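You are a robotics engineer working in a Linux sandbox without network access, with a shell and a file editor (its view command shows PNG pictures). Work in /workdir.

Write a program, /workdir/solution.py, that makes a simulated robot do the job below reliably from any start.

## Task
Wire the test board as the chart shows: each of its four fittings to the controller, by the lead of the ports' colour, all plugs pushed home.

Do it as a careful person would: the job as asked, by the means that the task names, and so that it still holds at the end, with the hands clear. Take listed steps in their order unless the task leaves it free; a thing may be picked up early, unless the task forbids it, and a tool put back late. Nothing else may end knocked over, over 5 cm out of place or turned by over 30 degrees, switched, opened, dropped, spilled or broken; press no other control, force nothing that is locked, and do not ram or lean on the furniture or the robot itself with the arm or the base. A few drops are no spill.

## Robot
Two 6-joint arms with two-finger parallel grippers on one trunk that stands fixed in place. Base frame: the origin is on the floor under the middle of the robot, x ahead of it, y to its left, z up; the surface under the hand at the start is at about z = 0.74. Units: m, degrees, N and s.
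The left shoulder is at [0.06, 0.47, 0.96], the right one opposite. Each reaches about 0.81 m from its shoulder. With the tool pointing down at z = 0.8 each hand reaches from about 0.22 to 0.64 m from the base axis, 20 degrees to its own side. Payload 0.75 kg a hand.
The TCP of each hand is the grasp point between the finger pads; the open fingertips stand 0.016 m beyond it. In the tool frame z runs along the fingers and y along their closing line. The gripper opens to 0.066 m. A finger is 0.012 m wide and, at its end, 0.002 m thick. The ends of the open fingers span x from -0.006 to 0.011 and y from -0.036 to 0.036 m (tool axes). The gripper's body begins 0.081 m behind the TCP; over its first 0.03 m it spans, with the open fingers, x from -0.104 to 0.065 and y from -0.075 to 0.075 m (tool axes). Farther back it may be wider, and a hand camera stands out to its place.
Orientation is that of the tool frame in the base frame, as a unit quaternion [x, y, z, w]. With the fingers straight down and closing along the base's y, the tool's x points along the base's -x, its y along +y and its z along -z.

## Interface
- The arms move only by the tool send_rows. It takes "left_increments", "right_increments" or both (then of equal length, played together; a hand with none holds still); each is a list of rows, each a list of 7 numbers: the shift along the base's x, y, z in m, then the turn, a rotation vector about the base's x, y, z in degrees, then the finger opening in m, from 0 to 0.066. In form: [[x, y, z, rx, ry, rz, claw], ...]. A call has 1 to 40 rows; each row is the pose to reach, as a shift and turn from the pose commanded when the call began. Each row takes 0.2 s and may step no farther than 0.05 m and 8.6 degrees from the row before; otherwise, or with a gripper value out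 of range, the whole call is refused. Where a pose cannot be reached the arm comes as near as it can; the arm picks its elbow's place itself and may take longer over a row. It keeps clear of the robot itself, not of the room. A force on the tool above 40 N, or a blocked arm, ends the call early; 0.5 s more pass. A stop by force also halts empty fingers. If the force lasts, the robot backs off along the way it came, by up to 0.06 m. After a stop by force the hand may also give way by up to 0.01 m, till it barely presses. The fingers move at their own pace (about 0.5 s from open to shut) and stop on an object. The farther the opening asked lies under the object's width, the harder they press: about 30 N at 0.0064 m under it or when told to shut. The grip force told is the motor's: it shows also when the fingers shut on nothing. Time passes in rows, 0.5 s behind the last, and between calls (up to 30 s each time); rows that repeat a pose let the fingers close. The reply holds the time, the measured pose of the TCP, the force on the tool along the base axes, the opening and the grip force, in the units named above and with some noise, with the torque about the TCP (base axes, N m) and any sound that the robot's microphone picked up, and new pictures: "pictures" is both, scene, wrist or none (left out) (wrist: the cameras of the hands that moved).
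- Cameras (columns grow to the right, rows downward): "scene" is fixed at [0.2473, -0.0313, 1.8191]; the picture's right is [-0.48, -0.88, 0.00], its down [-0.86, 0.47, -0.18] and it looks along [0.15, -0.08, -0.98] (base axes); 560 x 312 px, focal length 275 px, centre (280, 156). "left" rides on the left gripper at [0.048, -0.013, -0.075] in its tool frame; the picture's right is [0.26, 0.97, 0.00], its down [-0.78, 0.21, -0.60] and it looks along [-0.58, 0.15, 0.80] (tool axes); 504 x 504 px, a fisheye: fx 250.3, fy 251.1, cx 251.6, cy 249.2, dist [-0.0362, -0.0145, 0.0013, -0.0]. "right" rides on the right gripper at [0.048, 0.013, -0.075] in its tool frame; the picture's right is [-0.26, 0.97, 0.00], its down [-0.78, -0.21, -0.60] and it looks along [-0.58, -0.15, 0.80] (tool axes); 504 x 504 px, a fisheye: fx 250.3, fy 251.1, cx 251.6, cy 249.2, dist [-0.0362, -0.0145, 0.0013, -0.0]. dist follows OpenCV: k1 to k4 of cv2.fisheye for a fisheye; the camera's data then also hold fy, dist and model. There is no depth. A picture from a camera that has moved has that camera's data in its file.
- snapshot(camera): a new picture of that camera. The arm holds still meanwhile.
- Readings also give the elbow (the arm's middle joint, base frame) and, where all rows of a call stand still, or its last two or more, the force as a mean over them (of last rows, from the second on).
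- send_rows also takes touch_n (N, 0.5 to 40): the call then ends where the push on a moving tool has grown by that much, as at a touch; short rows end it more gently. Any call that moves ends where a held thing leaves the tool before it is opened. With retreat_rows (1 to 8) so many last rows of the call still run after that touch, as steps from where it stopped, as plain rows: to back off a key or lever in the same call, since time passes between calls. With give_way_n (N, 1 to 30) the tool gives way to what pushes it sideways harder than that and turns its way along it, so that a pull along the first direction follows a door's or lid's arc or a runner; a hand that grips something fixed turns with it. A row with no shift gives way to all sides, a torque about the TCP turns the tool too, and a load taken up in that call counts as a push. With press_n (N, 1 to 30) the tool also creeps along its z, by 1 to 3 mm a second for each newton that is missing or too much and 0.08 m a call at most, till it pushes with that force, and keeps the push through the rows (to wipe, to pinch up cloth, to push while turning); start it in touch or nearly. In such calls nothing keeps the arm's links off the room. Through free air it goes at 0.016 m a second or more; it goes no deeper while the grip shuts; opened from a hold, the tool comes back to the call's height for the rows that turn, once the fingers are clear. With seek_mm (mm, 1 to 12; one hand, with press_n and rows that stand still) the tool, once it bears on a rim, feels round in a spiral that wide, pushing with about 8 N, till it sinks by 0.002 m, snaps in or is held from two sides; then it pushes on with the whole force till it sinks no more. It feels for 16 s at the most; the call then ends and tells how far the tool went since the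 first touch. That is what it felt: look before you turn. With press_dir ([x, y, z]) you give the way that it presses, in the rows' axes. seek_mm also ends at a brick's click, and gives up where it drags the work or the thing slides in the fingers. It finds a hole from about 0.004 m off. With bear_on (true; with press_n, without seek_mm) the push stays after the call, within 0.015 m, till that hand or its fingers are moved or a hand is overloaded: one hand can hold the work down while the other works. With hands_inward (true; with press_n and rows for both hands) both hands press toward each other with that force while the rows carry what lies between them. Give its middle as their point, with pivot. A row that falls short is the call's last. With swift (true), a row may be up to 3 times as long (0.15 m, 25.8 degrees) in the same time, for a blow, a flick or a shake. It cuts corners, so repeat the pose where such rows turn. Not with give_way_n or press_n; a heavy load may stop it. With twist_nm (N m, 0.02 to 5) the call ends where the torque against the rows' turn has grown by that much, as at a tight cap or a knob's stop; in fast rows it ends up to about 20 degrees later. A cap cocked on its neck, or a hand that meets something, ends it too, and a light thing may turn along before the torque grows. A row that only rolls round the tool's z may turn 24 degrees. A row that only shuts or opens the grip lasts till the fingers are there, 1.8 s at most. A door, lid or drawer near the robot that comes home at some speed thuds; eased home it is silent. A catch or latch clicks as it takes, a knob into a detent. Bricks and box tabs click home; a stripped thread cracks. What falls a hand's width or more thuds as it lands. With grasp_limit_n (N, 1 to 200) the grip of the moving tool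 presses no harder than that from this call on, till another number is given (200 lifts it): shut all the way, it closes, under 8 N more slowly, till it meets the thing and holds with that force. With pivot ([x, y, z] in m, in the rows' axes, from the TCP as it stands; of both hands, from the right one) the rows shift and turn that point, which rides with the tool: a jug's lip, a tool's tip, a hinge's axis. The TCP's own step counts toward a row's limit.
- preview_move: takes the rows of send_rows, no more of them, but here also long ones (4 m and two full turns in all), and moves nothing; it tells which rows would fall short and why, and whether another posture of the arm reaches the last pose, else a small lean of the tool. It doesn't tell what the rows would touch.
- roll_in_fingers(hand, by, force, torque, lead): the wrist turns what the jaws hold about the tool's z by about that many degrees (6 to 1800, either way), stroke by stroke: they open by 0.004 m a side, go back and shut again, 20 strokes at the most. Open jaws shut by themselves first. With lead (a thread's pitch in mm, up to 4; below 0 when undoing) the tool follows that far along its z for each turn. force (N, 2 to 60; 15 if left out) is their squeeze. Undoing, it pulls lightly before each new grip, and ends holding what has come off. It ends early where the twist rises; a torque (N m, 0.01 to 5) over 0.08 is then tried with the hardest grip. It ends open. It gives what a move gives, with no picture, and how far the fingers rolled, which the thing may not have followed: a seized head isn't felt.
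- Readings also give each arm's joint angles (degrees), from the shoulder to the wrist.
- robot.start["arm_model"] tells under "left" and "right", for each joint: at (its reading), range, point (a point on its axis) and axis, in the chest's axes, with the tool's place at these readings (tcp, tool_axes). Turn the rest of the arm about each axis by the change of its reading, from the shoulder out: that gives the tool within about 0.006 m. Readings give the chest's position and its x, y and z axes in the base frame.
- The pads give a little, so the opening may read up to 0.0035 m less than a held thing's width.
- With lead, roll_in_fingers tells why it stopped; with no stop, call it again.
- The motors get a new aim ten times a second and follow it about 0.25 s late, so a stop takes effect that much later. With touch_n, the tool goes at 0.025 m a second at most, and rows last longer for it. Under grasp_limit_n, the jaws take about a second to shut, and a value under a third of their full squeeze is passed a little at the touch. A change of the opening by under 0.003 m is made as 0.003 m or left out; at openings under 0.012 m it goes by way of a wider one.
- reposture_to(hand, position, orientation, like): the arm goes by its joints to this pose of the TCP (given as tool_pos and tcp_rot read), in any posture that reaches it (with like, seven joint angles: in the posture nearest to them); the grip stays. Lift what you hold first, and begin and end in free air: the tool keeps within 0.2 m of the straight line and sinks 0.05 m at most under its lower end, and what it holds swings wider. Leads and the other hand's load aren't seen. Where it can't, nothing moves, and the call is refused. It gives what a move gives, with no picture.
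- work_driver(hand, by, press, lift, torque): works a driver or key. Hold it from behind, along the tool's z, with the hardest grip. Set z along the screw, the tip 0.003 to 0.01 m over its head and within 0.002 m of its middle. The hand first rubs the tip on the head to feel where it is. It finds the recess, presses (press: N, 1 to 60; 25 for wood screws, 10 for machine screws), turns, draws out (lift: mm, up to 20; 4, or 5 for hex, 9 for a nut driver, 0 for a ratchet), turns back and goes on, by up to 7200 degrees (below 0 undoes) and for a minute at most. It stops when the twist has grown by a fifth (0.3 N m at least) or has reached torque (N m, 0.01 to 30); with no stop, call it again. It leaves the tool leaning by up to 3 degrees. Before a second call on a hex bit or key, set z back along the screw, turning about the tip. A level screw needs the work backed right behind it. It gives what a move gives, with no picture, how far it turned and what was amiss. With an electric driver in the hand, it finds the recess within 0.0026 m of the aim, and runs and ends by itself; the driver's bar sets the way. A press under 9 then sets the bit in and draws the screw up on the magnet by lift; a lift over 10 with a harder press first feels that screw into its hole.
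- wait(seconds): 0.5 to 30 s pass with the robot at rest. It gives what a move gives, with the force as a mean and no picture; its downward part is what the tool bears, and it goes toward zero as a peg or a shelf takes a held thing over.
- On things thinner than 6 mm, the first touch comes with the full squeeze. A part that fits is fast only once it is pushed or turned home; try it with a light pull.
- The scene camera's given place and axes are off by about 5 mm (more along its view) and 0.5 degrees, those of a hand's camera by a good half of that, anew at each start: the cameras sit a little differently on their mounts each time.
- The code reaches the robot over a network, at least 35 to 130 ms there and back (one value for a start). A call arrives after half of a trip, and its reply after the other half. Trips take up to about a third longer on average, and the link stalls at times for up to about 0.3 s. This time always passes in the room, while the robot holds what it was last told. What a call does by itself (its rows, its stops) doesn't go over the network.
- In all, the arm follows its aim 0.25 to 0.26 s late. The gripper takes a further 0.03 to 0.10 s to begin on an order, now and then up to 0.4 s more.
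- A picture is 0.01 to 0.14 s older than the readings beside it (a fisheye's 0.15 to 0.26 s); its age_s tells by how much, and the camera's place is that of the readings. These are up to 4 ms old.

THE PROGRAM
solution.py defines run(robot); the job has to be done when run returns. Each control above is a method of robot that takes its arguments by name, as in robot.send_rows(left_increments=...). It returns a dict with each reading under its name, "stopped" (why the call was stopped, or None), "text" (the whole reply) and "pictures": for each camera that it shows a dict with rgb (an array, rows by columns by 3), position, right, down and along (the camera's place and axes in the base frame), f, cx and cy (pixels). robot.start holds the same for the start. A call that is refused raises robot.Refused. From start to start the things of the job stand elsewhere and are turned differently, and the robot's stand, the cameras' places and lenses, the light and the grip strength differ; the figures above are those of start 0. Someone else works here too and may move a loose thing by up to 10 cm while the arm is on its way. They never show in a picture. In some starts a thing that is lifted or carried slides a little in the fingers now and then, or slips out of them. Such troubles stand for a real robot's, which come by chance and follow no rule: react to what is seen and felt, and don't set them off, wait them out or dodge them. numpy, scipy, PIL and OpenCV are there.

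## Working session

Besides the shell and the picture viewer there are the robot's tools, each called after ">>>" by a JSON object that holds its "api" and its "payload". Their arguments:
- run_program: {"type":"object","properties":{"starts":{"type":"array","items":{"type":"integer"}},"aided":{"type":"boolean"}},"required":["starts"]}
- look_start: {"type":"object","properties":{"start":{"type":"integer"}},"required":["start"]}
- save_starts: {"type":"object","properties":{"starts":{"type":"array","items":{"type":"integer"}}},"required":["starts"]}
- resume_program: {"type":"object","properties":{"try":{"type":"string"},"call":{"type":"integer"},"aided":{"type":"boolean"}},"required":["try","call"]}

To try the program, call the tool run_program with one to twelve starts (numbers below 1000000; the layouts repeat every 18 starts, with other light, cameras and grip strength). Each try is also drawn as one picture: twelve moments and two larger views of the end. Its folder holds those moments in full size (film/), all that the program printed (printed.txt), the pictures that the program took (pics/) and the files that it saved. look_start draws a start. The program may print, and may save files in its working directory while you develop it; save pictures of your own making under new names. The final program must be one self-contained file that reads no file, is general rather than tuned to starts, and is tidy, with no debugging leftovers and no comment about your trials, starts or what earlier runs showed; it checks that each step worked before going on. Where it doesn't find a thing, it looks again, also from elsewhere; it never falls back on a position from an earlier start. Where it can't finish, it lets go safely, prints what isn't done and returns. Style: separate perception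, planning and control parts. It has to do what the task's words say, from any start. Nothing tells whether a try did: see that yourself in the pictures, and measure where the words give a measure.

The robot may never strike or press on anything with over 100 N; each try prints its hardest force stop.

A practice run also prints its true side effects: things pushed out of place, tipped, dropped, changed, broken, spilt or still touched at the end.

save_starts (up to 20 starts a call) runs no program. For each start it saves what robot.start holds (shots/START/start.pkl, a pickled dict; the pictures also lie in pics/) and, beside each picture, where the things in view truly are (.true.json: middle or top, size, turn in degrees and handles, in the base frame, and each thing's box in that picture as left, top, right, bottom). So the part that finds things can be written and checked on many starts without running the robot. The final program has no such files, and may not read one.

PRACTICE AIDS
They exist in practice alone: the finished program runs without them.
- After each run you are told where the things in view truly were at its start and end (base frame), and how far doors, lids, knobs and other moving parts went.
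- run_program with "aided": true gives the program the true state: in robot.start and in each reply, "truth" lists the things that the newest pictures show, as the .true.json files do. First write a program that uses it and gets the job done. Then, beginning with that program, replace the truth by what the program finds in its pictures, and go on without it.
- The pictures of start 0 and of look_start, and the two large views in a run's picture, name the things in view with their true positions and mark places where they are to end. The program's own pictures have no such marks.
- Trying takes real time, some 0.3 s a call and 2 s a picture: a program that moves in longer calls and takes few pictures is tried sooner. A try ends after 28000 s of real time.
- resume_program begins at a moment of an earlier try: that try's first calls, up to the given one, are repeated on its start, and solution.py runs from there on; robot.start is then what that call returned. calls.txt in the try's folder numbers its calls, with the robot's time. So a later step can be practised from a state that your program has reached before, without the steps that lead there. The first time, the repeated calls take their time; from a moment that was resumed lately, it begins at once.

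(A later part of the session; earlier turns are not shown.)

```bash
cd /workdir; wc -l src/*.py; cat build.sh; cat src/a_head.py src/d_plan.py
```

```text
  110 src/a_head.py
   36 src/a_kin.py
  435 src/b_see.py
  133 src/c_cal.py
  415 src/d_plan.py
  120 src/e_arm.py
  464 src/f_job.py
   42 src/z_dev.py
 1755 total
cd /workdir; cat src/a_head.py src/a_kin.py src/[b-f]_*.py src/z_dev.py > solution.py; python3 -c "import ast;ast.parse(open('/workdir/solution.py').read())"
"""Wires the test board: each lead joins the two ports of its colour.

Parts: geometry, perception (ports, plugs, the arms' errors), planning, control, and the job.
"""
import contextlib
import functools
import itertools

import cv2
import numpy as np
from scipy import ndimage, sparse
from scipy.sparse import csgraph
from scipy.spatial.transform import Rotation

COLOURS = ("yellow", "red", "green", "blue")
SIDES = ("left", "right")

# Sizes of the parts, in metres. A plug's frame lies in the middle of its coloured body, x toward the pin.
TABLE_Z = 0.74
PORT_Z = TABLE_Z + 0.039
RING_RADIUS = 0.01035
BODY_HALF = np.array([0.015, 0.007, 0.0072])
BODY_ROUND = 0.0034
SLEEVE = np.array([[-0.016, 0.005], [-0.019, 0.0045], [-0.022, 0.004], [-0.025, 0.0032], [-0.029, 0.0022]])
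PIN_TIP = 0.0245
PIN_LENGTH = 0.009
CORD_LENGTH, CORD_RADIUS = 0.39, 0.0022
FITTINGS_TOP = TABLE_Z + 0.125
LYING_Z = TABLE_Z + 0.007

UP = np.array([0.0, 0.0, 1.0])
TOOL_DOWN = np.diag([-1.0, 1.0, -1.0])


# ---------------------------------------------------------------- geometry

def unit(v):
    v = np.asarray(v, float)
    return v / np.maximum(np.linalg.norm(v, axis=-1, keepdims=True), 1e-12)


def turn(vector):
    """Rotation matrix of a rotation vector in degrees."""
    v = np.radians(np.asarray(vector, float))
    angle = np.sqrt(v @ v)
    if angle < 1e-12:
        return np.eye(3)
    x, y, z = v / angle
    cross = np.array([[0, -z, y], [z, 0, -x], [-y, x, 0]])
    return np.eye(3) + np.sin(angle) * cross + (1 - np.cos(angle)) * cross @ cross


def turn_of(matrix):
    """Rotation vector, in degrees, of a rotation matrix."""
    return Rotation.from_matrix(matrix).as_rotvec(degrees=True)


def frame(heading, pitch=0.0, roll=0.0):
    """Axes turned by heading, rolled about their x, and with that x then raised by pitch."""
    return turn([0, 0, heading]) @ turn([roll, 0, 0]) @ turn([0, -pitch, 0])


def heading_of(direction):
    return np.degrees(np.arctan2(direction[1], direction[0]))


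def wrap(angle):
    return (angle + 180) % 360 - 180


def orthonormal(matrix):
    u, _, vt = np.linalg.svd(np.asarray(matrix, float))
    return u @ vt


def length_of(line):
    return np.linalg.norm(np.diff(line, axis=-2), axis=-1).sum(-1)


def crossings(one, other):
    """Where two lines of points cross, seen from above: the places along each, counted in points, and the signs."""

    def cross(u, v):
        return u[..., 0] * v[..., 1] - u[..., 1] * v[..., 0]

    steps, other_steps, apart = np.diff(one, axis=0)[:, None], np.diff(other, axis=0), other[:-1] - one[:-1, None]
    area = cross(steps, other_steps) + 1e-15
    t, u = cross(apart, other_steps) / area, cross(apart, steps) / area
    i, j = np.nonzero((t >= 0) & (t < 1) & (u >= 0) & (u < 1))
    return i + t[i, j], j + u[i, j], np.sign(area[i, j]).astype(int)


class Pose:
    """A place p and axes R (as columns)."""

    def __init__(self, p, R):
        self.p, self.R = np.array(p, float), np.array(R, float)

    def __matmul__(self, other):
        return Pose(self.p + self.R @ other.p, self.R @ other.R)

    def inverse(self):
        return Pose(-self.p @ self.R, self.R.T)

    def place(self, points):
        return self.p + np.asarray(points, float) @ self.R.T

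    def shifted(self, shift):
        return Pose(self.p + shift, self.R)

# ---------------------------------------------------------------- planning: grips and postures

TIP_HEIGHT = 0.0115  # the TCP stands this far above the middle of a plug when the fingertips touch the table
HAND_HULL = np.array([[x, y, -0.081] for x in (-0.104, 0.065) for y in (-0.075, 0.075)]
                     + [[0.065, y, -0.065] for y in (-0.03, 0.03)])
PITCHES = (10, 15, 20, 25, 30, 35, 40)
RELAY_PITCHES = (-10, 0, 10, 20, 30, 40)


class Grip:
    """How the hand stands to a plug or a cord that it takes: pitched forward, and a little rolled or swung."""

    def __init__(self, pitch, roll=0.0, swing=0.0):
        self.pitch, self.roll, self.swing = pitch, roll, swing

    def tool(self, plug):
        R = frame(heading_of(plug.R[:, 0]) + self.swing, self.pitch, self.roll) @ TOOL_DOWN
        return Pose(plug.p + R[:, 2] * TIP_HEIGHT / R[2, 2], R)

    def held(self):
        """The plug in the tool's frame, once the shut fingers have squared it."""
        return Grip(self.pitch).tool(Pose(np.zeros(3), np.eye(3))).inverse()


def posture_cost(model, board, tool):
    """How awkward a pose is for an arm: stretched, with a straight wrist or close to things. inf: impossible."""
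    hull = tool.place(HAND_HULL)
    room = min(np.min(np.maximum(board.gap(hull), hull[:, 2] - FITTINGS_TOP)), hull[:, 2].min() - TABLE_Z - 0.01)
    wrist = tool.p - 0.2 * tool.R[:, 2] - model.chain.points[1]
    if room < 0 or np.linalg.norm(wrist) > 0.62:
        return np.inf
    (_, shoulder, elbow, forearm, bend, spin), reached = model.joints_for(tool)
    if not reached or shoulder > 66 or elbow < 25 or bend < 14 or abs(forearm) > 95 or abs(spin) > 168:
        return np.inf
    excess = np.array([(shoulder - 50) / 8, (30 - bend) / 8, (abs(forearm) - 55) / 20, (0.012 - room) / 0.006])
    return np.sum(np.maximum(excess, 0) ** 2)


def best_grips(model, board, plug, pitches):
    """For each pitch that can take the plug, the least cost and its grip."""
    grips = []
    leans = sorted(((roll / 6) ** 2 + (swing / 8) ** 2, roll, swing)
                   for roll in (0, -7, 7, -14, 14) for swing in (0, -12, 12))
    for pitch in pitches:
        best = (np.inf, None)
        for extra, roll, swing in leans:
            if extra < best[0]:
                grip = Grip(pitch, roll, swing)
                cost = extra + posture_cost(model, board, grip.tool(plug))
                if cost < best[0]:
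                    best = (cost, grip)
        if best[1]:
            grips.append(best)
    return grips


def best_roll(model, board, port, held):
    """The least cost of seating a held plug, and the roll about its round pin that it takes."""
    best = (np.inf, 0.0)
    for roll in (0, -8, 8, -16, 16, -24, 24):
        extra = (roll / 14) ** 2
        if extra < best[0]:
            poses = [board.seat(port, standoff, roll) @ held.inverse() for standoff in (-PIN_LENGTH - 0.01, 0.03)]
            best = min(best, (extra + max(posture_cost(model, board, pose) for pose in poses), roll))
    return best


def plan_transfer(models, board, plug, port):
    """The least cost of bringing a plug to a port in one go, with the arm and the grip."""
    best = (np.inf, None, None)
    for side, model in models.items():
        for cost, grip in best_grips(model, board, plug, PITCHES):
            cost += ((grip.pitch - 25) / 12) ** 2
            if cost < best[0]:
                cost += best_roll(model, board, port, grip.held())[0]
                if cost < best[0]:
                    best = (cost, side, grip)
    return best


def best_spot(model, board, held, spots):
    """The least cost of laying a held plug down, and the one of the rated spots that has it."""
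    best = (np.inf, None)
    for cost, spot in spots:
        if cost < best[0]:
            cost += posture_cost(model, board, spot @ held.inverse())
            if cost < best[0]:
                best = (cost, spot)
    return best


def plan_relay(models, board, plug, spots):
    """The least cost of moving a plug to one of the rated spots, with the arm and the grip."""
    best = (np.inf, None, None)
    for side, model in models.items():
        for cost, grip in best_grips(model, board, plug, RELAY_PITCHES):
            cost += ((grip.pitch - 25) / 20) ** 2
            if cost < best[0]:
                cost += best_spot(model, board, grip.held(), spots)[0]
                if cost < best[0]:
                    best = (cost, side, grip)
    return best


def plan_draw(model, board, holds):
    """The least cost of gripping a cord at one of the rated holds, with that hold and the grip."""
    best = (np.inf, None, None)
    for hindrance, hold in sorted(holds, key=lambda rated: rated[0]):
        if hindrance < best[0]:
            for cost, grip in best_grips(model, board, hold, RELAY_PITCHES):
                cost += hindrance + ((grip.pitch - 8) / 15) ** 2
                if cost < best[0]:
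                    best = (cost, hold, grip)
    return best


# ---------------------------------------------------------------- planning: the order, and the cords

PLUG_LINE = np.array([[x, 0, 0] for x in (0.02, 0.01, 0, -0.01, -0.02)])
STIFF_LINE = np.array([[x, 0, 0] for x in np.arange(0.015, -0.06, -0.008)])  # a touch here levers a plug out
FINGER_TIPS = np.array([[x, y, 0] for x in (-0.025, -0.01, 0.005) for y in np.linspace(-0.018, 0.018, 5)])
FINGER_BACKS = np.array([[x, y, 0] for x in (-0.03, -0.018, -0.006) for y in np.linspace(-0.034, 0.034, 9)])
WINDING_COST = 4.0  # of two leads that end hooked into each other
COVERED = 1.5  # from this cover on, a plug is not to be taken where it lies


def cord_course(ends):
    """Points along the likely course of a lead from one plug to the other, or of its start if only one is known."""
    if len(ends) < 2:
        return np.array([end.place([x, 0, 0]) for end in ends for x in np.arange(0.02, -0.1, -0.01)]).reshape(-1, 3)
    one, other = ends
    first, last = one.place([-0.026, 0, 0]), other.place([-0.026, 0, 0])
    t, bows = np.linspace(0, 1, 50)[:, None], np.arange(0.02, 0.4, 0.02)[:, None, None]
    courses = ((1 - t) ** 3 * first + 3 * (1 - t) ** 2 * t * (first - bows * one.R[:, 0])
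               + 3 * (1 - t) * t ** 2 * (last - bows * other.R[:, 0]) + t ** 3 * last)
    lengths = length_of(courses)
    return np.vstack([one.place(PLUG_LINE), courses[np.argmin(np.abs(lengths - CORD_LENGTH))], other.place(PLUG_LINE[::-1])])


def crowding(points, course, width=0.016):
    """1 where the course runs through the points as seen from above, falling off toward 0 beside them."""
    gaps = np.linalg.norm(points[:, None, :2] - course[:, :2], axis=-1)
    return np.exp(-(gaps.min(initial=1.0) / width) ** 2)


def twist(board, plug, other, port, other_port):
    """Up to 1 where a plug does not keep to the same side of the lead's other plug as its port to the other's."""
    sideways = frame(board.heading)[:, 1]
    apart = (plug.p - other.p) @ sideways * np.sign((port.centre - other_port.centre) @ sideways)
    return np.clip((0.04 - apart) / 0.04, 0, 1)


class Lead:
    """One state of a lead: its loose plugs, the ports it is in and those still free, each from left to right."""

    def __init__(self, board, loose, taken, free):
        self.board, self.loose, self.taken, self.free = board, loose, taken, free
        self.ends = [board.seat(port) for port in taken] + loose
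        self.course = cord_course(self.ends)
        self.stiff = np.array([board.seat(port).place(STIFF_LINE) for port in taken]).reshape(-1, 3)
        self.steps = {(plug, port): Lead(board, [p for p in loose if p is not plug], taken + [port],
                                         [p for p in free if p is not port])
                      for plug in loose for port in [self.port_for(plug)]}

    @classmethod
    def of(cls, board, loose, colour):
        ports = [port for port in board.ports if port.colour == colour]
        return cls(board, sorted(loose[colour], key=lambda plug: -plug.p[1]),
                   [port for port in ports if port.plugged], [port for port in ports if not port.plugged])

    def port_for(self, plug):
        if len(self.loose) == len(self.free):
            return self.free[self.loose.index(plug)]
        return min(self.free, key=lambda port: np.linalg.norm(port.centre - plug.p))

    def spans(self, port=None):
        """Whether the lead is in at both ends with that port, or with any, between them."""
        return len(self.taken) == 2 and any(np.prod([end.centre[1] - other.centre[1] for end in self.taken]) < 0
                                            for other in ([port] if port else self.board.ports))

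    def jostle(self, hold):
        """Up to 1 where the backs of fingers that take something lying there would touch a seated plug."""
        return crowding(hold.place(FINGER_BACKS), self.stiff, 0.01)

    def cover(self, plug):
        """How much this lead is in the way of fingers that take a lying plug, its own or another's."""
        tips = plug.place(FINGER_TIPS)
        if not self.taken:
            return 0.0 if plug in self.ends else 0.5 * crowding(tips, self.course)
        course = self.course[:len(self.course) // 2] if plug in self.ends else self.course
        return 3 * max(crowding(tips, course), 1.5 * self.jostle(plug))

    @functools.cache
    def hindrance(self, plug, port):
        """How much this lead hinders bringing a plug, its own or another's, to a port."""
        seat = self.board.seat(port)
        cost = self.cover(plug)
        if plug not in self.ends:
            crossing = bool(self.taken) * crowding(seat.place(STIFF_LINE), self.course)
            return cost + 8 * self.spans(port) + self.spans() + crossing
        if len(self.loose) == 2:
            after = self.steps[plug, port]
            cost += (np.linalg.norm(seat.p - after.loose[0].p) / 0.24) ** 4
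            cost += 4 * twist(self.board, seat, after.loose[0], port, after.free[0])
        return cost


class Tangle:
    """Two leads whose cords cross, with the signed count of the crossings at which each of them lies on top.

    A carried plug passes over everything, so it changes the count of its own lead alone. Once all four plugs
    are in, either count tells how often the leads are wound round each other.
    """

    def __init__(self, cords, counts, strands):
        self.cords, self.counts = cords, counts
        self.strands = strands  # for each loose plug: its lead, the points of the cord that move with it, its seat

    @classmethod
    def of(cls, leads, cords, first_on_top):
        """From both cords as traced, and for each of their crossings whether the first cord is the upper one."""
        *places, signs = crossings(*cords)
        on_top = np.array([first_on_top, np.logical_not(first_on_top)], bool)
        strands = {}
        for k, (lead, cord) in enumerate(zip(leads, cords)):
            pinned = np.round(np.r_[places[k][~on_top[k]], len(cord) / 2]).astype(int)
            free = [np.arange(pinned.min() + 1, -1, -1), np.arange(pinned.max() - 2, len(cord))]
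            strands |= {plug: (k, free[lead.ends.index(plug)], lead.board.seat(port)) for plug, port in lead.steps}
        return cls(cords, [signs[on_top[0]].sum(), -signs[on_top[1]].sum()], strands)

    def moved(self, plug, pose):
        """The tangle once one of its plugs has been carried to a pose."""
        k, points, _ = self.strands[plug]
        cords, counts = [cord.copy() for cord in self.cords], list(self.counts)
        cords[k][points] = [*np.linspace(cords[k][points[0]], pose.place([-0.03, 0, 0]), len(points) - 1), pose.p]
        counts[k] = counts[1 - k] + crossings(cords[k], cords[1 - k])[2].sum()
        return Tangle(cords, counts, dict(self.strands))

    @functools.cache
    def plugged(self, plug):
        """The tangle once a plug has gone to its port."""
        if plug not in self.strands:
            return self
        after = self.moved(plug, self.strands[plug][2])
        del after.strands[plug]
        return after

    def cost(self):
        """The cost of the turns that the leads end with if their plugs go straight to the ports, in the best order."""
        least = np.inf if self.strands else WINDING_COST * self.counts[0] ** 2
        for plug in self.strands:
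            least = least and min(least, self.plugged(plug).cost)
        return least

    def eased_by(self, plug, spot):
        """Whether moving a plug to a spot undoes a crossing."""
        return np.abs(self.moved(plug, spot).counts).sum() < np.abs(self.counts).sum()

    def spot_cost(self, plug, spot):
        """The cost of a spot that winds the leads further, or leaves it in doubt on which side a plug or cord lies."""
        if plug not in self.strands:
            return 0.0
        k, points, _ = self.strands[plug]
        after = self.moved(plug, spot)
        strand, other = after.cords[k][points], self.cords[1 - k]
        slack = max(length_of(self.cords[k][points]) - length_of(strand), 0)
        return (3 * max(after.cost - self.cost, 0) + (slack / 0.05) ** 2
                + 4 * crowding(spot.place(FINGER_TIPS), other) + 6 * crowding(other[[0, 1, -2, -1]], strand, 0.02))


def rank_transfers(leads, tangles):
    """The (plug, port) that may come next, by the cost of the best whole order that begins with them."""

    def options(states, knots):
        for i, lead in enumerate(states):
            for (plug, port), after in lead.steps.items():
                cost = sum(other.hindrance(plug, port) for other in states)
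                rest = least(states[:i] + (after,) + states[i + 1:], tuple(knot.plugged(plug) for knot in knots))
                yield cost + rest, plug, port

    @functools.cache
    def least(states, knots):
        return min([option[0] for option in options(states, knots)] or [sum(knot.cost for knot in knots)])

    ranked = sorted(options(tuple(leads), tangles), key=lambda option: option[0] + 2 * option[2].failures)
    return [option[1:] for option in ranked]


def resting(board, spot, partners):
    """How a plug comes to lie on a spot: its springy cord turns it away from the lead's other plug."""
    apart = sum((spot.p - end.p) @ frame(board.heading)[:, 1] for end in partners)
    return Pose(spot.p, frame(board.heading + 60 * np.tanh(apart / 0.2)))


def rate_spots(board, leads, plug, port, coming=None, least=0.0):
    """Places to move a plug to that is meant for a port, as (cost, pose); all more than least from where it lies.

    Good ones lie in the open with the leads as they are, as they are about to be (coming), and as they will end.
    """
    index = COLOURS.index(port.colour)
    own = (coming or leads)[index]
    others = {lead for states in (leads, coming or leads) for i, lead in enumerate(states) if i != index}
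    partner = [end for end in own.ends if end is not plug][:1]
    other_port = [p for p in own.taken + own.free if p is not port][:1]
    finished = [Lead(board, [], lead.taken + lead.free, []) for i, lead in enumerate(leads) if i != index]
    weights = {lead: 2 for lead in others} | {lead: 0.7 for lead in finished if not lead.spans()}
    weights[Lead(board, [], other_port, [])] = 2 if own.taken else 0.7
    lying = [(p, i != index) for i, lead in enumerate(leads) for p in lead.loose if p is not plug]
    turned = abs(wrap(heading_of(plug.R[:, 0]) - board.heading)) > 80
    spots = []
    for gap, aside, heading in itertools.product((0.065, 0.085, 0.11, 0.14), np.arange(-0.3, 0.301, 0.0125),
                                                 (0, -45, 45) if turned else (0,)):
        place = port.centre + frame(board.heading) @ [-gap, aside, 0]
        spot = Pose([*place[:2], LYING_Z], frame(board.heading + heading))
        cost = (aside / 0.25) ** 2 + (np.linalg.norm(spot.p - plug.p) / 0.2) ** 2 + ((gap - 0.08) / 0.06) ** 2
        cost += (heading / 25) ** 2 + sum((np.linalg.norm(spot.p - end.p) / 0.26) ** 6 for end in partner)
        cost += sum(3 * twist(board, spot, end, port, p) for end, p in zip(partner, other_port))
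        if cost < 12 and np.linalg.norm(spot.p - plug.p) > least:
            laid = resting(board, spot, partner)
            course, tips = cord_course([laid] + partner), np.vstack([spot.place(FINGER_TIPS), laid.place(FINGER_TIPS)])
            cost += sum(weight * lead.cover(laid) for lead, weight in weights.items())
            for other, foreign in lying:
                cost += 8 * crowding(tips, other.place(PLUG_LINE))
                cost += 4 * foreign * crowding(other.place(FINGER_TIPS), course)
            spots.append((cost, spot))
    return sorted(spots, key=lambda rated: rated[0])


class Move:
    """One taking of a plug: to its port or, if spots are given, to the best of them."""

    def __init__(self, plug, port, cost, side, grip, spots=None):
        self.plug, self.port, self.cost, self.side, self.grip, self.spots = plug, port, cost, side, grip, spots


def next_move(models, board, leads, tangles, may_relay):
    """The best next move, or None.

    Before any plug goes in, one is moved aside if it is out of reach or about to be covered, or to unwind two leads.
    """

    def relay(plug, port, coming=None, knot=None):
        spots = [(cost, spot) for cost, spot in rate_spots(board, leads, plug, port, coming, 0.02)
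                 if knot is None or knot.eased_by(plug, spot)]
        spots = [(cost + sum(tangle.spot_cost(plug, spot) for tangle in tangles), spot) for cost, spot in spots[:80]]
        spots.sort(key=lambda rated: rated[0])
        move = Move(plug, port, *plan_relay(models, board, plug, spots), spots)
        return move if move.side else None

    def cover(plug, states):
        return sum(lead.cover(plug) for lead in states)

    def frees(move, states):
        """Whether a relay brings its plug into the open."""
        spot = best_spot(models[move.side], board, move.grip.held(), move.spots)[1]
        own = states[COLOURS.index(move.port.colour)]
        laid = resting(board, spot, [end for end in own.ends if end is not move.plug])
        return cover(laid, [lead for lead in states if lead is not own]) < COVERED

    for knot in tangles:
        if knot.cost:
            moves = [relay(plug, port, knot=knot) for lead in leads for plug, port in lead.steps
                     if plug in knot.strands and may_relay(port.colour)]
            move = min(filter(None, moves), key=lambda move: move.cost, default=None)
            if move and move.cost < 16:
                return move
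    for plug, port in rank_transfers(leads, tangles):
        move = Move(plug, port, *plan_transfer(models, board, plug, port))
        if not move.side or may_relay(port.colour) and move.cost > 12:
            aside = relay(plug, port)
            if aside and aside.cost < move.cost - 5:
                return aside
        if not move.side:
            continue
        after = [lead.steps.get((plug, port), lead) for lead in leads]
        for colour, lead in zip(COLOURS, after):
            for other in lead.loose:
                if may_relay(colour) and cover(other, leads) < COVERED < cover(other, after):
                    aside = relay(other, lead.port_for(other), after)
                    if aside and aside.cost < 12 and frees(aside, after):
                        return aside
        return move
    return None



# ---------------------------------------------------------------- planning: where to look from

VIEW_Z, OVERVIEW_Z = TABLE_Z + 0.12, TABLE_Z + 0.23


def within_reach(model, tool):
    """The pose, drawn toward the shoulder if the arm would otherwise be stretched."""
    inward = unit((model.chain.points[1] - tool.p) * [1, 1, 0])
    for shift in np.arange(0, 0.1, 0.01):
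        joints, reached = model.joints_for(tool.shifted(shift * inward))
        if reached and joints[2] > 20:
            return tool.shifted(shift * inward)
    return tool


def viewpoint(model, board, place):
    """The cost and the pose from which an arm best looks down at a place."""
    poses = []
    for gap, pitch in itertools.product((0.075, 0.095, 0.115), range(10, 41, 5)):
        tool = Pose([*(place - gap * board.axis)[:2], VIEW_Z], frame(board.heading, pitch) @ TOOL_DOWN)
        poses.append((min(posture_cost(model, board, tool), 1000) + (pitch / 15) ** 2 + 100 * gap, tool))
    return min(poses, key=lambda rated: rated[0])


def overview(model, points):
    """The pose from which a hand's camera has all the points in sight."""
    middle = (points.min(0) + points.max(0)) / 2
    return within_reach(model, Pose([middle[0] + 0.045, middle[1], OVERVIEW_Z], TOOL_DOWN))
```

```bash
cd /workdir; cat src/f_job.py
```

```text
# ---------------------------------------------------------------- the job

# Where a hand looks from: x, y (toward its own side), z, heading (toward its own side), pitch.
SURVEY = [(0.36, 0.36, 0.92, 0, 15), (0.38, 0.24, 0.87, 20, 18), (0.36, 0.15, 0.93, -20, 14),
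          (0.38, 0.06, 0.87, 15, 25), (0.35, -0.03, 0.90, -10, 25)]
CLOSER_SURVEY = [(0.40, y, 0.86, 0, 18) for y in (0.33, 0.24, 0.15, 0.06)] + [(0.39, -0.02, 0.86, -5, 30)]
SEARCH = ([(0.38, y, 0.87, 0, 15) for y in (0.36, 0.2, 0.04)] + [(0.29, y, 0.88, 0, 0) for y in (0.04, 0.2, 0.36)]
          + [(0.33, 0.48, 0.9, 20, 10), (0.40, 0.28, 0.86, -25, 18), (0.39, 0.12, 0.86, 25, 20)])
PARKED = (0.28, 0.42, 0.97, 0, 10)
CARRY_Z = TABLE_Z + 0.085
OPENING, CORD_OPENING = 0.028, 0.018
PLUG_WIDTHS, CORD_WIDTHS = (0.0115, 0.015), (0.0005, 0.008)  # what the shut fingers read
AIMS = [(0, 0), (0, 0.002), (0, -0.002)]  # where to try a hole, beside and above its seen middle
LOOSENED = 0.0015  # a plug that has come out by this much is pushed in again
MOST_RELAYS, MOST_DRAWS = 4, 3  # for each lead
MOST_SEARCHES, MOST_STEPS = 3, 45


class Job:
    def __init__(self, robot):
        self.arms = {side: Arm(robot, side) for side in SIDES}
        self.models = {side: arm.model for side, arm in self.arms.items()}
        self.board = Board(self.models)
        self.loose = {colour: [] for colour in COLOURS}  # the map of the plugs on the table
        self.hints = []  # (colour, place) where a plug that is not on the map was last known to be
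        self.relays, self.draws = dict.fromkeys(COLOURS, 0), dict.fromkeys(COLOURS, 0)
        self.crossed = {}  # for each pair of colours that has been looked at, whether the cords ever crossed
        self.vain_searches = 0
        self.parked = set()

    # ------------------------------------------------------------ getting about

    @staticmethod
    def station(arm, x, y, z, heading, pitch):
        return Pose([x, arm.sign * y, z], frame(arm.sign * heading, pitch) @ TOOL_DOWN)

    @staticmethod
    def rise(arm):
        """Draws the empty fingers out of whatever they stand in, and goes up to where they meet nothing."""
        if arm.tool.p[2] < PORT_Z + 0.025:
            arm.move(arm.tool.shifted(-0.03 * arm.tool.R[:, 2]), step=0.01, touching=True)
        if arm.tool.p[2] < VIEW_Z - 0.015:
            arm.move(within_reach(arm.model, Pose([*arm.tool.p[:2], VIEW_Z], arm.tool.R)), step=0.02)

    def park(self, arm):
        if arm.side not in self.parked:
            self.rise(arm)
            arm.move(self.station(arm, *PARKED))
            self.parked.add(arm.side)

    def use(self, side):
        """The arm of that side, raised, with the other one out of its way."""
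        for arm in self.arms.values():
            if arm.side != side:
                self.park(arm)
        self.parked.discard(side)
        self.rise(self.arms[side])
        return self.arms[side]

    def look(self, arm):
        view = arm.look()
        self.board.record(arm.side, arm.joints, view)
        return view

    def look_at(self, side, place):
        """Looks down at a place from close by, and maps the plugs that are seen."""
        arm = self.use(side)
        arm.opening = OPENING
        arm.move(within_reach(arm.model, viewpoint(arm.model, self.board, place)[1]))
        view = self.look(arm)
        self.note_plugs(view)
        return view

    # ------------------------------------------------------------ finding things

    def leads(self):
        return [Lead.of(self.board, self.loose, colour) for colour in COLOURS]

    def missing(self, colour):
        """How many loose plugs of a colour are not on the map."""
        return sum(port.colour == colour and not port.plugged for port in self.board.ports) - len(self.loose[colour])

    def forget(self, colour):
        """Takes a lead's plugs off the map, as they may have shifted."""
        self.hints += [(colour, plug.p) for plug in self.loose[colour]]
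        self.loose[colour] = []

    def note_plugs(self, view):
        """Takes the loose plugs that a picture shows into the map, each in place of the nearest known one."""
        for colour, known in self.loose.items():
            if not (known or self.missing(colour)):
                continue
            found = find_plugs(view, colour, functools.partial(self.board.open_table, view.pose.p, colour))
            for plug in sorted(found, key=lambda plug: -np.linalg.norm(plug.p - view.pose.p)):
                older = sorted((other for other in known if other not in found),
                               key=lambda other: np.linalg.norm(other.p - plug.p))
                if older and (not self.missing(colour) or np.linalg.norm(older[0].p - plug.p) < 0.014):
                    known.remove(older[0])
                if self.missing(colour):
                    known.append(plug)

    def survey(self):
        """Finds the eight ports, learns the arms' errors from them, and maps the plugs."""
        views = []
        for stations in (SURVEY, CLOSER_SURVEY):
            for side in SIDES:
                arm = self.use(side)
                for station in stations:
                    arm.move(self.station(arm, *station))
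                    views.append((arm.model, arm.joints, self.look(arm)))
            self.board.gather_ports()
            if len(self.board.ports) == 2 * len(COLOURS):
                break
        if not self.board.ports:
            raise Setback("no port is to be seen")
        self.board.refine()
        for model, joints, view in views:
            view.pose = model.camera(joints, model.error)
            self.note_plugs(view)

    def follow_hints(self):
        """Looks for the plugs that are not on the map where they were last known to be."""
        while self.hints:
            colour, place = self.hints.pop()
            if self.missing(colour):
                side = min(SIDES, key=lambda s: viewpoint(self.models[s], self.board, place)[0] + 5 * (s in self.parked))
                self.look_at(side, place)
                note("HINT", side, colour, self.missing(colour))

    def search(self):
        """Looks all over the table until a loose plug is known for every free port. Tells whether that came about."""
        for side, station in itertools.product(sorted(SIDES, key=lambda s: s in self.parked), SEARCH):
            if any(self.missing(colour) for colour in COLOURS):
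                arm = self.use(side)
                arm.move(self.station(arm, *station))
                self.note_plugs(self.look(arm))
                note("SEARCH", side, station, [self.missing(c) for c in COLOURS])
        return not any(self.missing(colour) for colour in COLOURS)

    def study_cords(self, leads):
        """Looks down on each pair of leads that cross or may cross, and returns their tangles."""
        tangles = []
        for colours, pair in zip(itertools.combinations(COLOURS, 2), itertools.combinations(leads, 2)):
            if any(len(lead.ends) < 2 for lead in pair) or not any(lead.loose for lead in pair):
                continue
            if not self.crossed.setdefault(colours, None) and (self.crossed[colours] is False or crowding(pair[0].course, pair[1].course) < 0.05):
                self.crossed[colours] = False
                continue
            points = np.vstack([lead.course for lead in pair])
            arm = self.use(min(SIDES, key=lambda s: 0.08 * (s in self.parked) - self.arms[s].sign * points[:, 1].mean()))
            arm.move(overview(arm.model, points))
            view = self.look(arm)
            cords = [trace_lead(view, colour, lead.ends) for colour, lead in zip(colours, pair)]
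            if all(cord is not None for cord in cords):
                on_top = first_on_top(view, colours, cords)
                self.crossed[colours] = self.crossed[colours] or len(on_top) > 0
                if self.crossed[colours]:
                    tangles.append(Tangle.of(pair, cords, on_top))
                    note("KNOT", colours[0][0] + colours[1][0], len(on_top), *map(int, tangles[-1].counts), int(tangles[-1].cost))
            else:
                note("NOTRACE", colours)
        return tangles

    def standout(self, port):
        """How far the plug in a port looks to stand out. If it is gone, the port is marked free and None returned."""
        for shift in (0.0, 0.025, -0.025):
            view = self.look_at(port.side, port.centre + frame(self.board.heading) @ [0, shift, 0])
            bare = any(colour == port.colour and np.linalg.norm(centre - port.centre) < 0.02
                       for colour, centre in find_rings(view, self.board.heading))
            standout = None if bare else plug_standout(view, port.colour, self.board.seat(port))
            note("check", port.colour, standout, port.standout, bare, view=view, prior=self.board.seat(port))
            if standout is not None:
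                return standout
            if bare:
                break
        port.plugged = False
        self.forget(port.colour)
        self.hints.append((port.colour, port.centre - 0.03 * self.board.axis))
        return None

    # ------------------------------------------------------------ one plug

    def hover(self, arm, colour, plug, grip):
        """Goes over a plug and looks. Returns the picture and the plug as it lies now; None if it is not there."""
        tool = within_reach(arm.model, grip.tool(plug).shifted(0.075 * UP - 0.015 * plug.R[:, 0]))
        arm.opening = OPENING
        arm.move(within_reach(arm.model, Pose([*tool.p[:2], VIEW_Z], tool.R)))
        arm.move(tool)
        view = self.look(arm)
        self.loose[colour].remove(plug)
        self.hints.append((colour, plug.p))
        self.note_plugs(view)
        same = [other for other in self.loose[colour] if np.linalg.norm(other.p - plug.p) < 0.02
                and other.R[:, 0] @ plug.R[:, 0] > np.cos(np.radians(15))]
        if same:
            return view, min(same, key=lambda other: np.linalg.norm(other.p - plug.p))
        plug, share = track_plug(view, colour, plug, [0.005, 0.005, 0.003, 1, 5, 8])
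        note("TRACKED", colour, share)
        return view, plug if share > 0.7 else None

    @staticmethod
    def shut(arm, colour, widths):
        arm.fingers(0)
        if not widths[0] < arm.width < widths[1]:
            raise Setback(f"the fingers shut to {arm.width:.4f} m, which is not the {colour} lead")

    def pick(self, arm, colour, plug, grip):
        """Takes a plug off the table and returns its pose in the tool's frame."""
        arm.settle(grip.tool(plug).shifted(0.025 * UP), 0.0015, step=0.02)
        plug = self.measure_lying(arm, colour, plug)
        arm.move(grip.tool(plug).shifted(-0.003 * UP), step=0.006, touching=True)
        arm.relax()
        lying = arm.tool.inverse() @ self.measure_lying(arm, colour, plug)
        self.shut(arm, colour, PLUG_WIDTHS)
        note("held", (lying.p * 1000).round(1), turn_of(grip.held().R.T @ lying.R).round(1), arm.width)
        back = max(0.01, 0.08 - self.board.gap(arm.tool.p))
        arm.move(Pose([*(arm.tool.p - back * self.board.axis)[:2], CARRY_Z], arm.tool.R), step=0.015)
        squared = Pose(lying.p * [1, 0, 1], grip.held().R @ turn([0, turn_of(grip.held().R.T @ lying.R)[1], 0]))
        view = arm.look()
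        held = self.measure_held(arm, view, colour, squared)
        if self.draws[colour] < MOST_DRAWS and cord_over(view, colour, arm.tool @ held):
            self.draws[colour] += 0.5
            raise Setback(f"another cord is caught on the {colour} plug")
        return held

    def draw_out(self, arm, view, colour, plug, leads):
        """If the fingers cannot get at a plug, draws it out by its cord and returns its pose in the tool's frame."""

        def hindrance(hold, own, opening):
            return 40 * clutter(view, colour, hold, own, opening / 2 + 0.003) + 4 * sum(lead.jostle(hold) for lead in leads)

        direct = hindrance(plug, BODY_HALF[1], OPENING)
        if direct < 3 or self.draws[colour] >= MOST_DRAWS:
            return None
        holds = [(hindrance(hold, CORD_RADIUS, CORD_OPENING) + (np.linalg.norm(hold.p - plug.p) / 0.06) ** 2, hold)
                 for hold in trace_cord(view, colour, plug)[1:]]
        cost, hold, grip = plan_draw(arm.model, self.board, holds)
        note("DRAW", colour, round(direct, 1), round(cost, 1), hold and np.linalg.norm(hold.p - plug.p), grip and grip.pitch)
        if cost > direct:
            return None
        self.draws[colour] += 1
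        arm.opening = CORD_OPENING
        arm.move(grip.tool(hold).shifted(0.06 * UP))
        arm.settle(grip.tool(hold).shifted(0.02 * UP), 0.0015, step=0.015)
        arm.move(grip.tool(hold).shifted(-0.004 * UP), step=0.006, touching=True)
        arm.relax()
        self.shut(arm, colour, CORD_WIDTHS)
        note("CORDW", arm.width)
        length = np.linalg.norm(hold.p - plug.p)
        arm.move(arm.tool.shifted(0.025 * UP - (length + 0.01) * hold.R[:, 0]), step=0.01, touching=True)
        return grip.held() @ Pose([length, 0, 0], np.eye(3))

    @staticmethod
    def measure_lying(arm, colour, expected):
        view = arm.look()
        plug, share = track_plug(view, colour, expected, [0.003, 0.003, 0.003, 1, 1, 5])
        note("pick", share, arm=arm, colour=colour, plug=plug, view=view, prior=expected)
        if share < 0.5:
            raise Setback(f"the {colour} plug is no longer where it was")
        return plug

    @staticmethod
    def measure_held(arm, view, colour, held):
        if arm.width < 0.01:
            raise Setback(f"the {colour} plug slipped out of the fingers")
        plug, share = track_held(view, colour, arm.tool @ held)
        note("inhand", share, (held.inverse() @ arm.tool.inverse() @ plug).p.round(4) * 1000,
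             turn_of(held.R.T @ arm.tool.R.T @ plug.R).round(1), arm=arm, colour=colour, plug=plug, view=view, prior=arm.tool @ held)
        if share < 0.5:
            raise Setback(f"the {colour} plug does not sit in the fingers as it should")
        return arm.tool.inverse() @ plug

    def push_home(self, arm, hole, held, roll):
        """Feeds the pin into a hole and pushes ever harder while it sticks. Tells whether the plug snapped in."""
        axis = self.board.axis

        def offset():
            return (arm.tool @ held).place([PIN_TIP, 0, 0]) - hole.centre

        def lean(depth, force):
            goal = self.board.seat(hole, -depth, roll) @ held.inverse()
            arm.lean(goal.shifted(trim), hole.centre, axis, force)

        trim = np.zeros(3)
        arm.move(self.board.seat(hole, 0.012, roll) @ held.inverse(), step=0.008)
        for depth in (-0.009, -0.0065, -0.004, -0.002):
            lean(depth, 0)
            trim -= 0.6 * np.clip(offset() - depth * axis, -0.003, 0.003)
            note("near", (offset() * 1000).round(1))
        note("before", (offset() * 1000).round(1), arm=arm, colour=hole.colour, plug=arm.tool @ held)
        force, depth = 0, offset() @ axis
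        for _ in range(20):
            lean(depth + 0.002, force)
            before, depth = depth, offset() @ axis
            note("step", force, (offset() * 1000).round(1))
            if depth - before < 0.0012:
                force += 3
            if "snap" in arm.heard or arm.stopped or force > (24 if depth > -0.001 else 12) or depth > 0.016:
                break
        snapped = "snap" in arm.heard
        note("push", (offset() * 1000).round(1), arm.heard, force, arm.stopped, arm=arm, colour=hole.colour, plug=arm.tool @ held)
        arm.relax()
        return snapped or "snap" in arm.heard

    def insert(self, arm, port, held):
        """Carries the held plug to its port and pushes it home. Returns its pose in the hand if it did not go in."""
        board, colour = self.board, port.colour
        cost, roll = best_roll(arm.model, board, port, held)
        if cost < np.inf:
            arm.move((board.seat(port, 0.05, roll) @ held.inverse()).shifted(0.035 * UP), step=0.02)
            arm.settle(board.seat(port, 0.032, roll) @ held.inverse(), 0.002, step=0.008)
            for aim in AIMS:
                view = arm.look()
                held = self.measure_held(arm, view, colour, held)
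                centre, share = fit_ring(view, colour, port.centre, board.heading, [0.0004, 0.003, 0.003])
                note("ring", share, ((centre - port.centre) * 1000).round(1), hole=port.centre)
                hole = Port(colour, (centre if share > 0.4 else port.centre) + frame(board.heading) @ [0, *aim])
                if self.push_home(arm, hole, held, roll):
                    port.plugged, port.side, port.joints = True, arm.side, arm.joints
                    return None
                arm.move(board.seat(port, 0.032, roll) @ held.inverse(), step=0.005, touching=True)
        port.failures += 1
        return held

    def lay_down(self, arm, colour, held, spots):
        """Lays the held plug on the best free spot that the arm reaches, and lets go."""
        cost, spot = best_spot(arm.model, self.board, held, spots)
        if spot is None:
            raise Setback(f"there is no place to lay the {colour} plug down")
        note("LAY", spot.p, heading_of(spot.R[:, 0]), cost)
        tool = spot @ held.inverse()
        arm.move(Pose([*arm.tool.p[:2], CARRY_Z], arm.tool.R), step=0.015)
        arm.move(Pose([*tool.p[:2], CARRY_Z], tool.R), step=0.02)
        arm.move(tool.shifted(0.001 * UP), step=0.008, touching=True)
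        arm.fingers(OPENING)
        self.hints.append((colour, spot.p))

    def let_go(self, arm, colour):
        """Opens the fingers; what they still hold is first lowered to the table, a little way back from the ports."""
        try:
            if arm.width > CORD_WIDTHS[0] and arm.tool.p[2] > PORT_Z - 0.01:
                tool = arm.tool.shifted(-max(0, 0.07 - self.board.gap(arm.tool.p)) * self.board.axis)
                arm.move(tool, step=0.008, touching=True)
                arm.move(Pose([*tool.p[:2], LYING_Z + TIP_HEIGHT + 0.004], tool.R), step=0.008, touching=True)
        finally:
            self.hints.append((colour, arm.tool.p))
            arm.fingers(OPENING)

    def carry_out(self, move):
        """Takes a plug and brings it to its port or, where that is not meant or does not work, to a free spot."""
        port, colour, leads = move.port, move.port.colour, self.leads()
        arm = self.use(move.side)
        view, plug = self.hover(arm, colour, move.plug, move.grip)
        if plug is None:
            note("MOVED", colour)
            port.failures += 0.2
            return
        self.forget(colour)
        self.relays[colour] += bool(move.spots)
        try:
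            held = self.draw_out(arm, view, colour, plug, leads)
            if held is None:
                held = self.pick(arm, colour, plug, move.grip)
                if not move.spots:
                    held = self.insert(arm, port, held)
            if held:
                self.lay_down(arm, colour, held, move.spots or rate_spots(self.board, leads, move.plug, port))
        except Setback:
            port.failures += 1
            if arm.opening == 0:
                self.let_go(arm, colour)
            raise
        if port.plugged:
            arm.fingers(OPENING)
            port.standout = min(self.standout(port) or 0.0, 0.0003)

    def press_again(self, port, standout):
        """Takes a plug that has worked loose in its port as it was held before, and pushes it home again."""
        arm, axis = self.use(port.side), self.board.axis
        seated = arm.model.tool(port.joints)
        tool = seated.shifted(-standout * axis)
        arm.move(within_reach(arm.model, Pose([*(tool.p - 0.03 * axis)[:2], VIEW_Z], tool.R)))
        arm.settle(tool.shifted(-0.03 * tool.R[:, 2]), 0.001, step=0.015)
        arm.settle(tool, 0.0015, step=0.005)
        try:
            arm.fingers(0)
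            for force in range(3, 22, 3):
                if arm.width < PLUG_WIDTHS[0] or "snap" in arm.heard or arm.stopped:
                    break
                arm.lean(seated, port.centre, axis, force)
                note("again", force, ((arm.tool.p - seated.p) * 1000).round(1), arm.heard, arm.width)
            note("AGAIN", port.colour, standout, force, arm.heard)
            arm.relax()
        finally:
            arm.fingers(OPENING)

    # ------------------------------------------------------------ all of them

    def inspect(self):
        """Looks at every plug that was put in and presses on any that has come loose. Tells whether all were home."""
        home = True
        for port in sorted(self.board.ports, key=lambda port: port.side in self.parked):
            if port.plugged:
                standout = self.standout(port)
                if standout is None:
                    home = False
                elif standout > port.standout + LOOSENED:
                    home = False
                    self.press_again(port, standout - port.standout)
                    port.standout = min(self.standout(port) or 0.0, port.standout + 0.001)
        return home

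    def transfer(self):
        self.follow_hints()
        if not self.vain_searches:
            self.vain_searches += not self.search()
        self.board.refine()
        leads = self.leads()
        tangles = self.study_cords(leads)
        note("map", job=self)
        move = next_move(self.models, self.board, leads, tangles, lambda colour: self.relays[colour] < MOST_RELAYS)
        if move is None:
            self.vain_searches += 1
            for colour in COLOURS:
                self.forget(colour)
            self.search()
            return
        note("PLAN", move.port.colour, move.plug.p.round(3), round(heading_of(move.plug.R[:, 0])), "to", move.port.centre.round(3),
             move.side, move.grip.pitch, move.grip.roll, move.grip.swing, round(move.cost, 1), 0, bool(move.spots))
        self.carry_out(move)

    def step(self):
        """Does what is next. Tells whether the job is done."""
        ports = self.board.ports
        if not ports:
            self.survey()
        elif all(port.plugged for port in ports) or any(arm.popped for arm in self.arms.values()):
            for arm in self.arms.values():
                arm.popped = False
            return self.inspect() and all(port.plugged for port in ports)
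        else:
            self.transfer()
        return False

    def wire(self):
        done = False
        for _ in range(MOST_STEPS):
            try:
                done = self.step()
            except Setback as setback:
                note("SETBACK", str(setback)[:80])
            if done or self.vain_searches > MOST_SEARCHES:
                break
        for arm in self.arms.values():
            with contextlib.suppress(Setback):
                self.park(arm)
        if not done:
            print("not plugged:", [port.colour for port in self.board.ports if not port.plugged])


def run(robot):
    Job(robot).wire()
```

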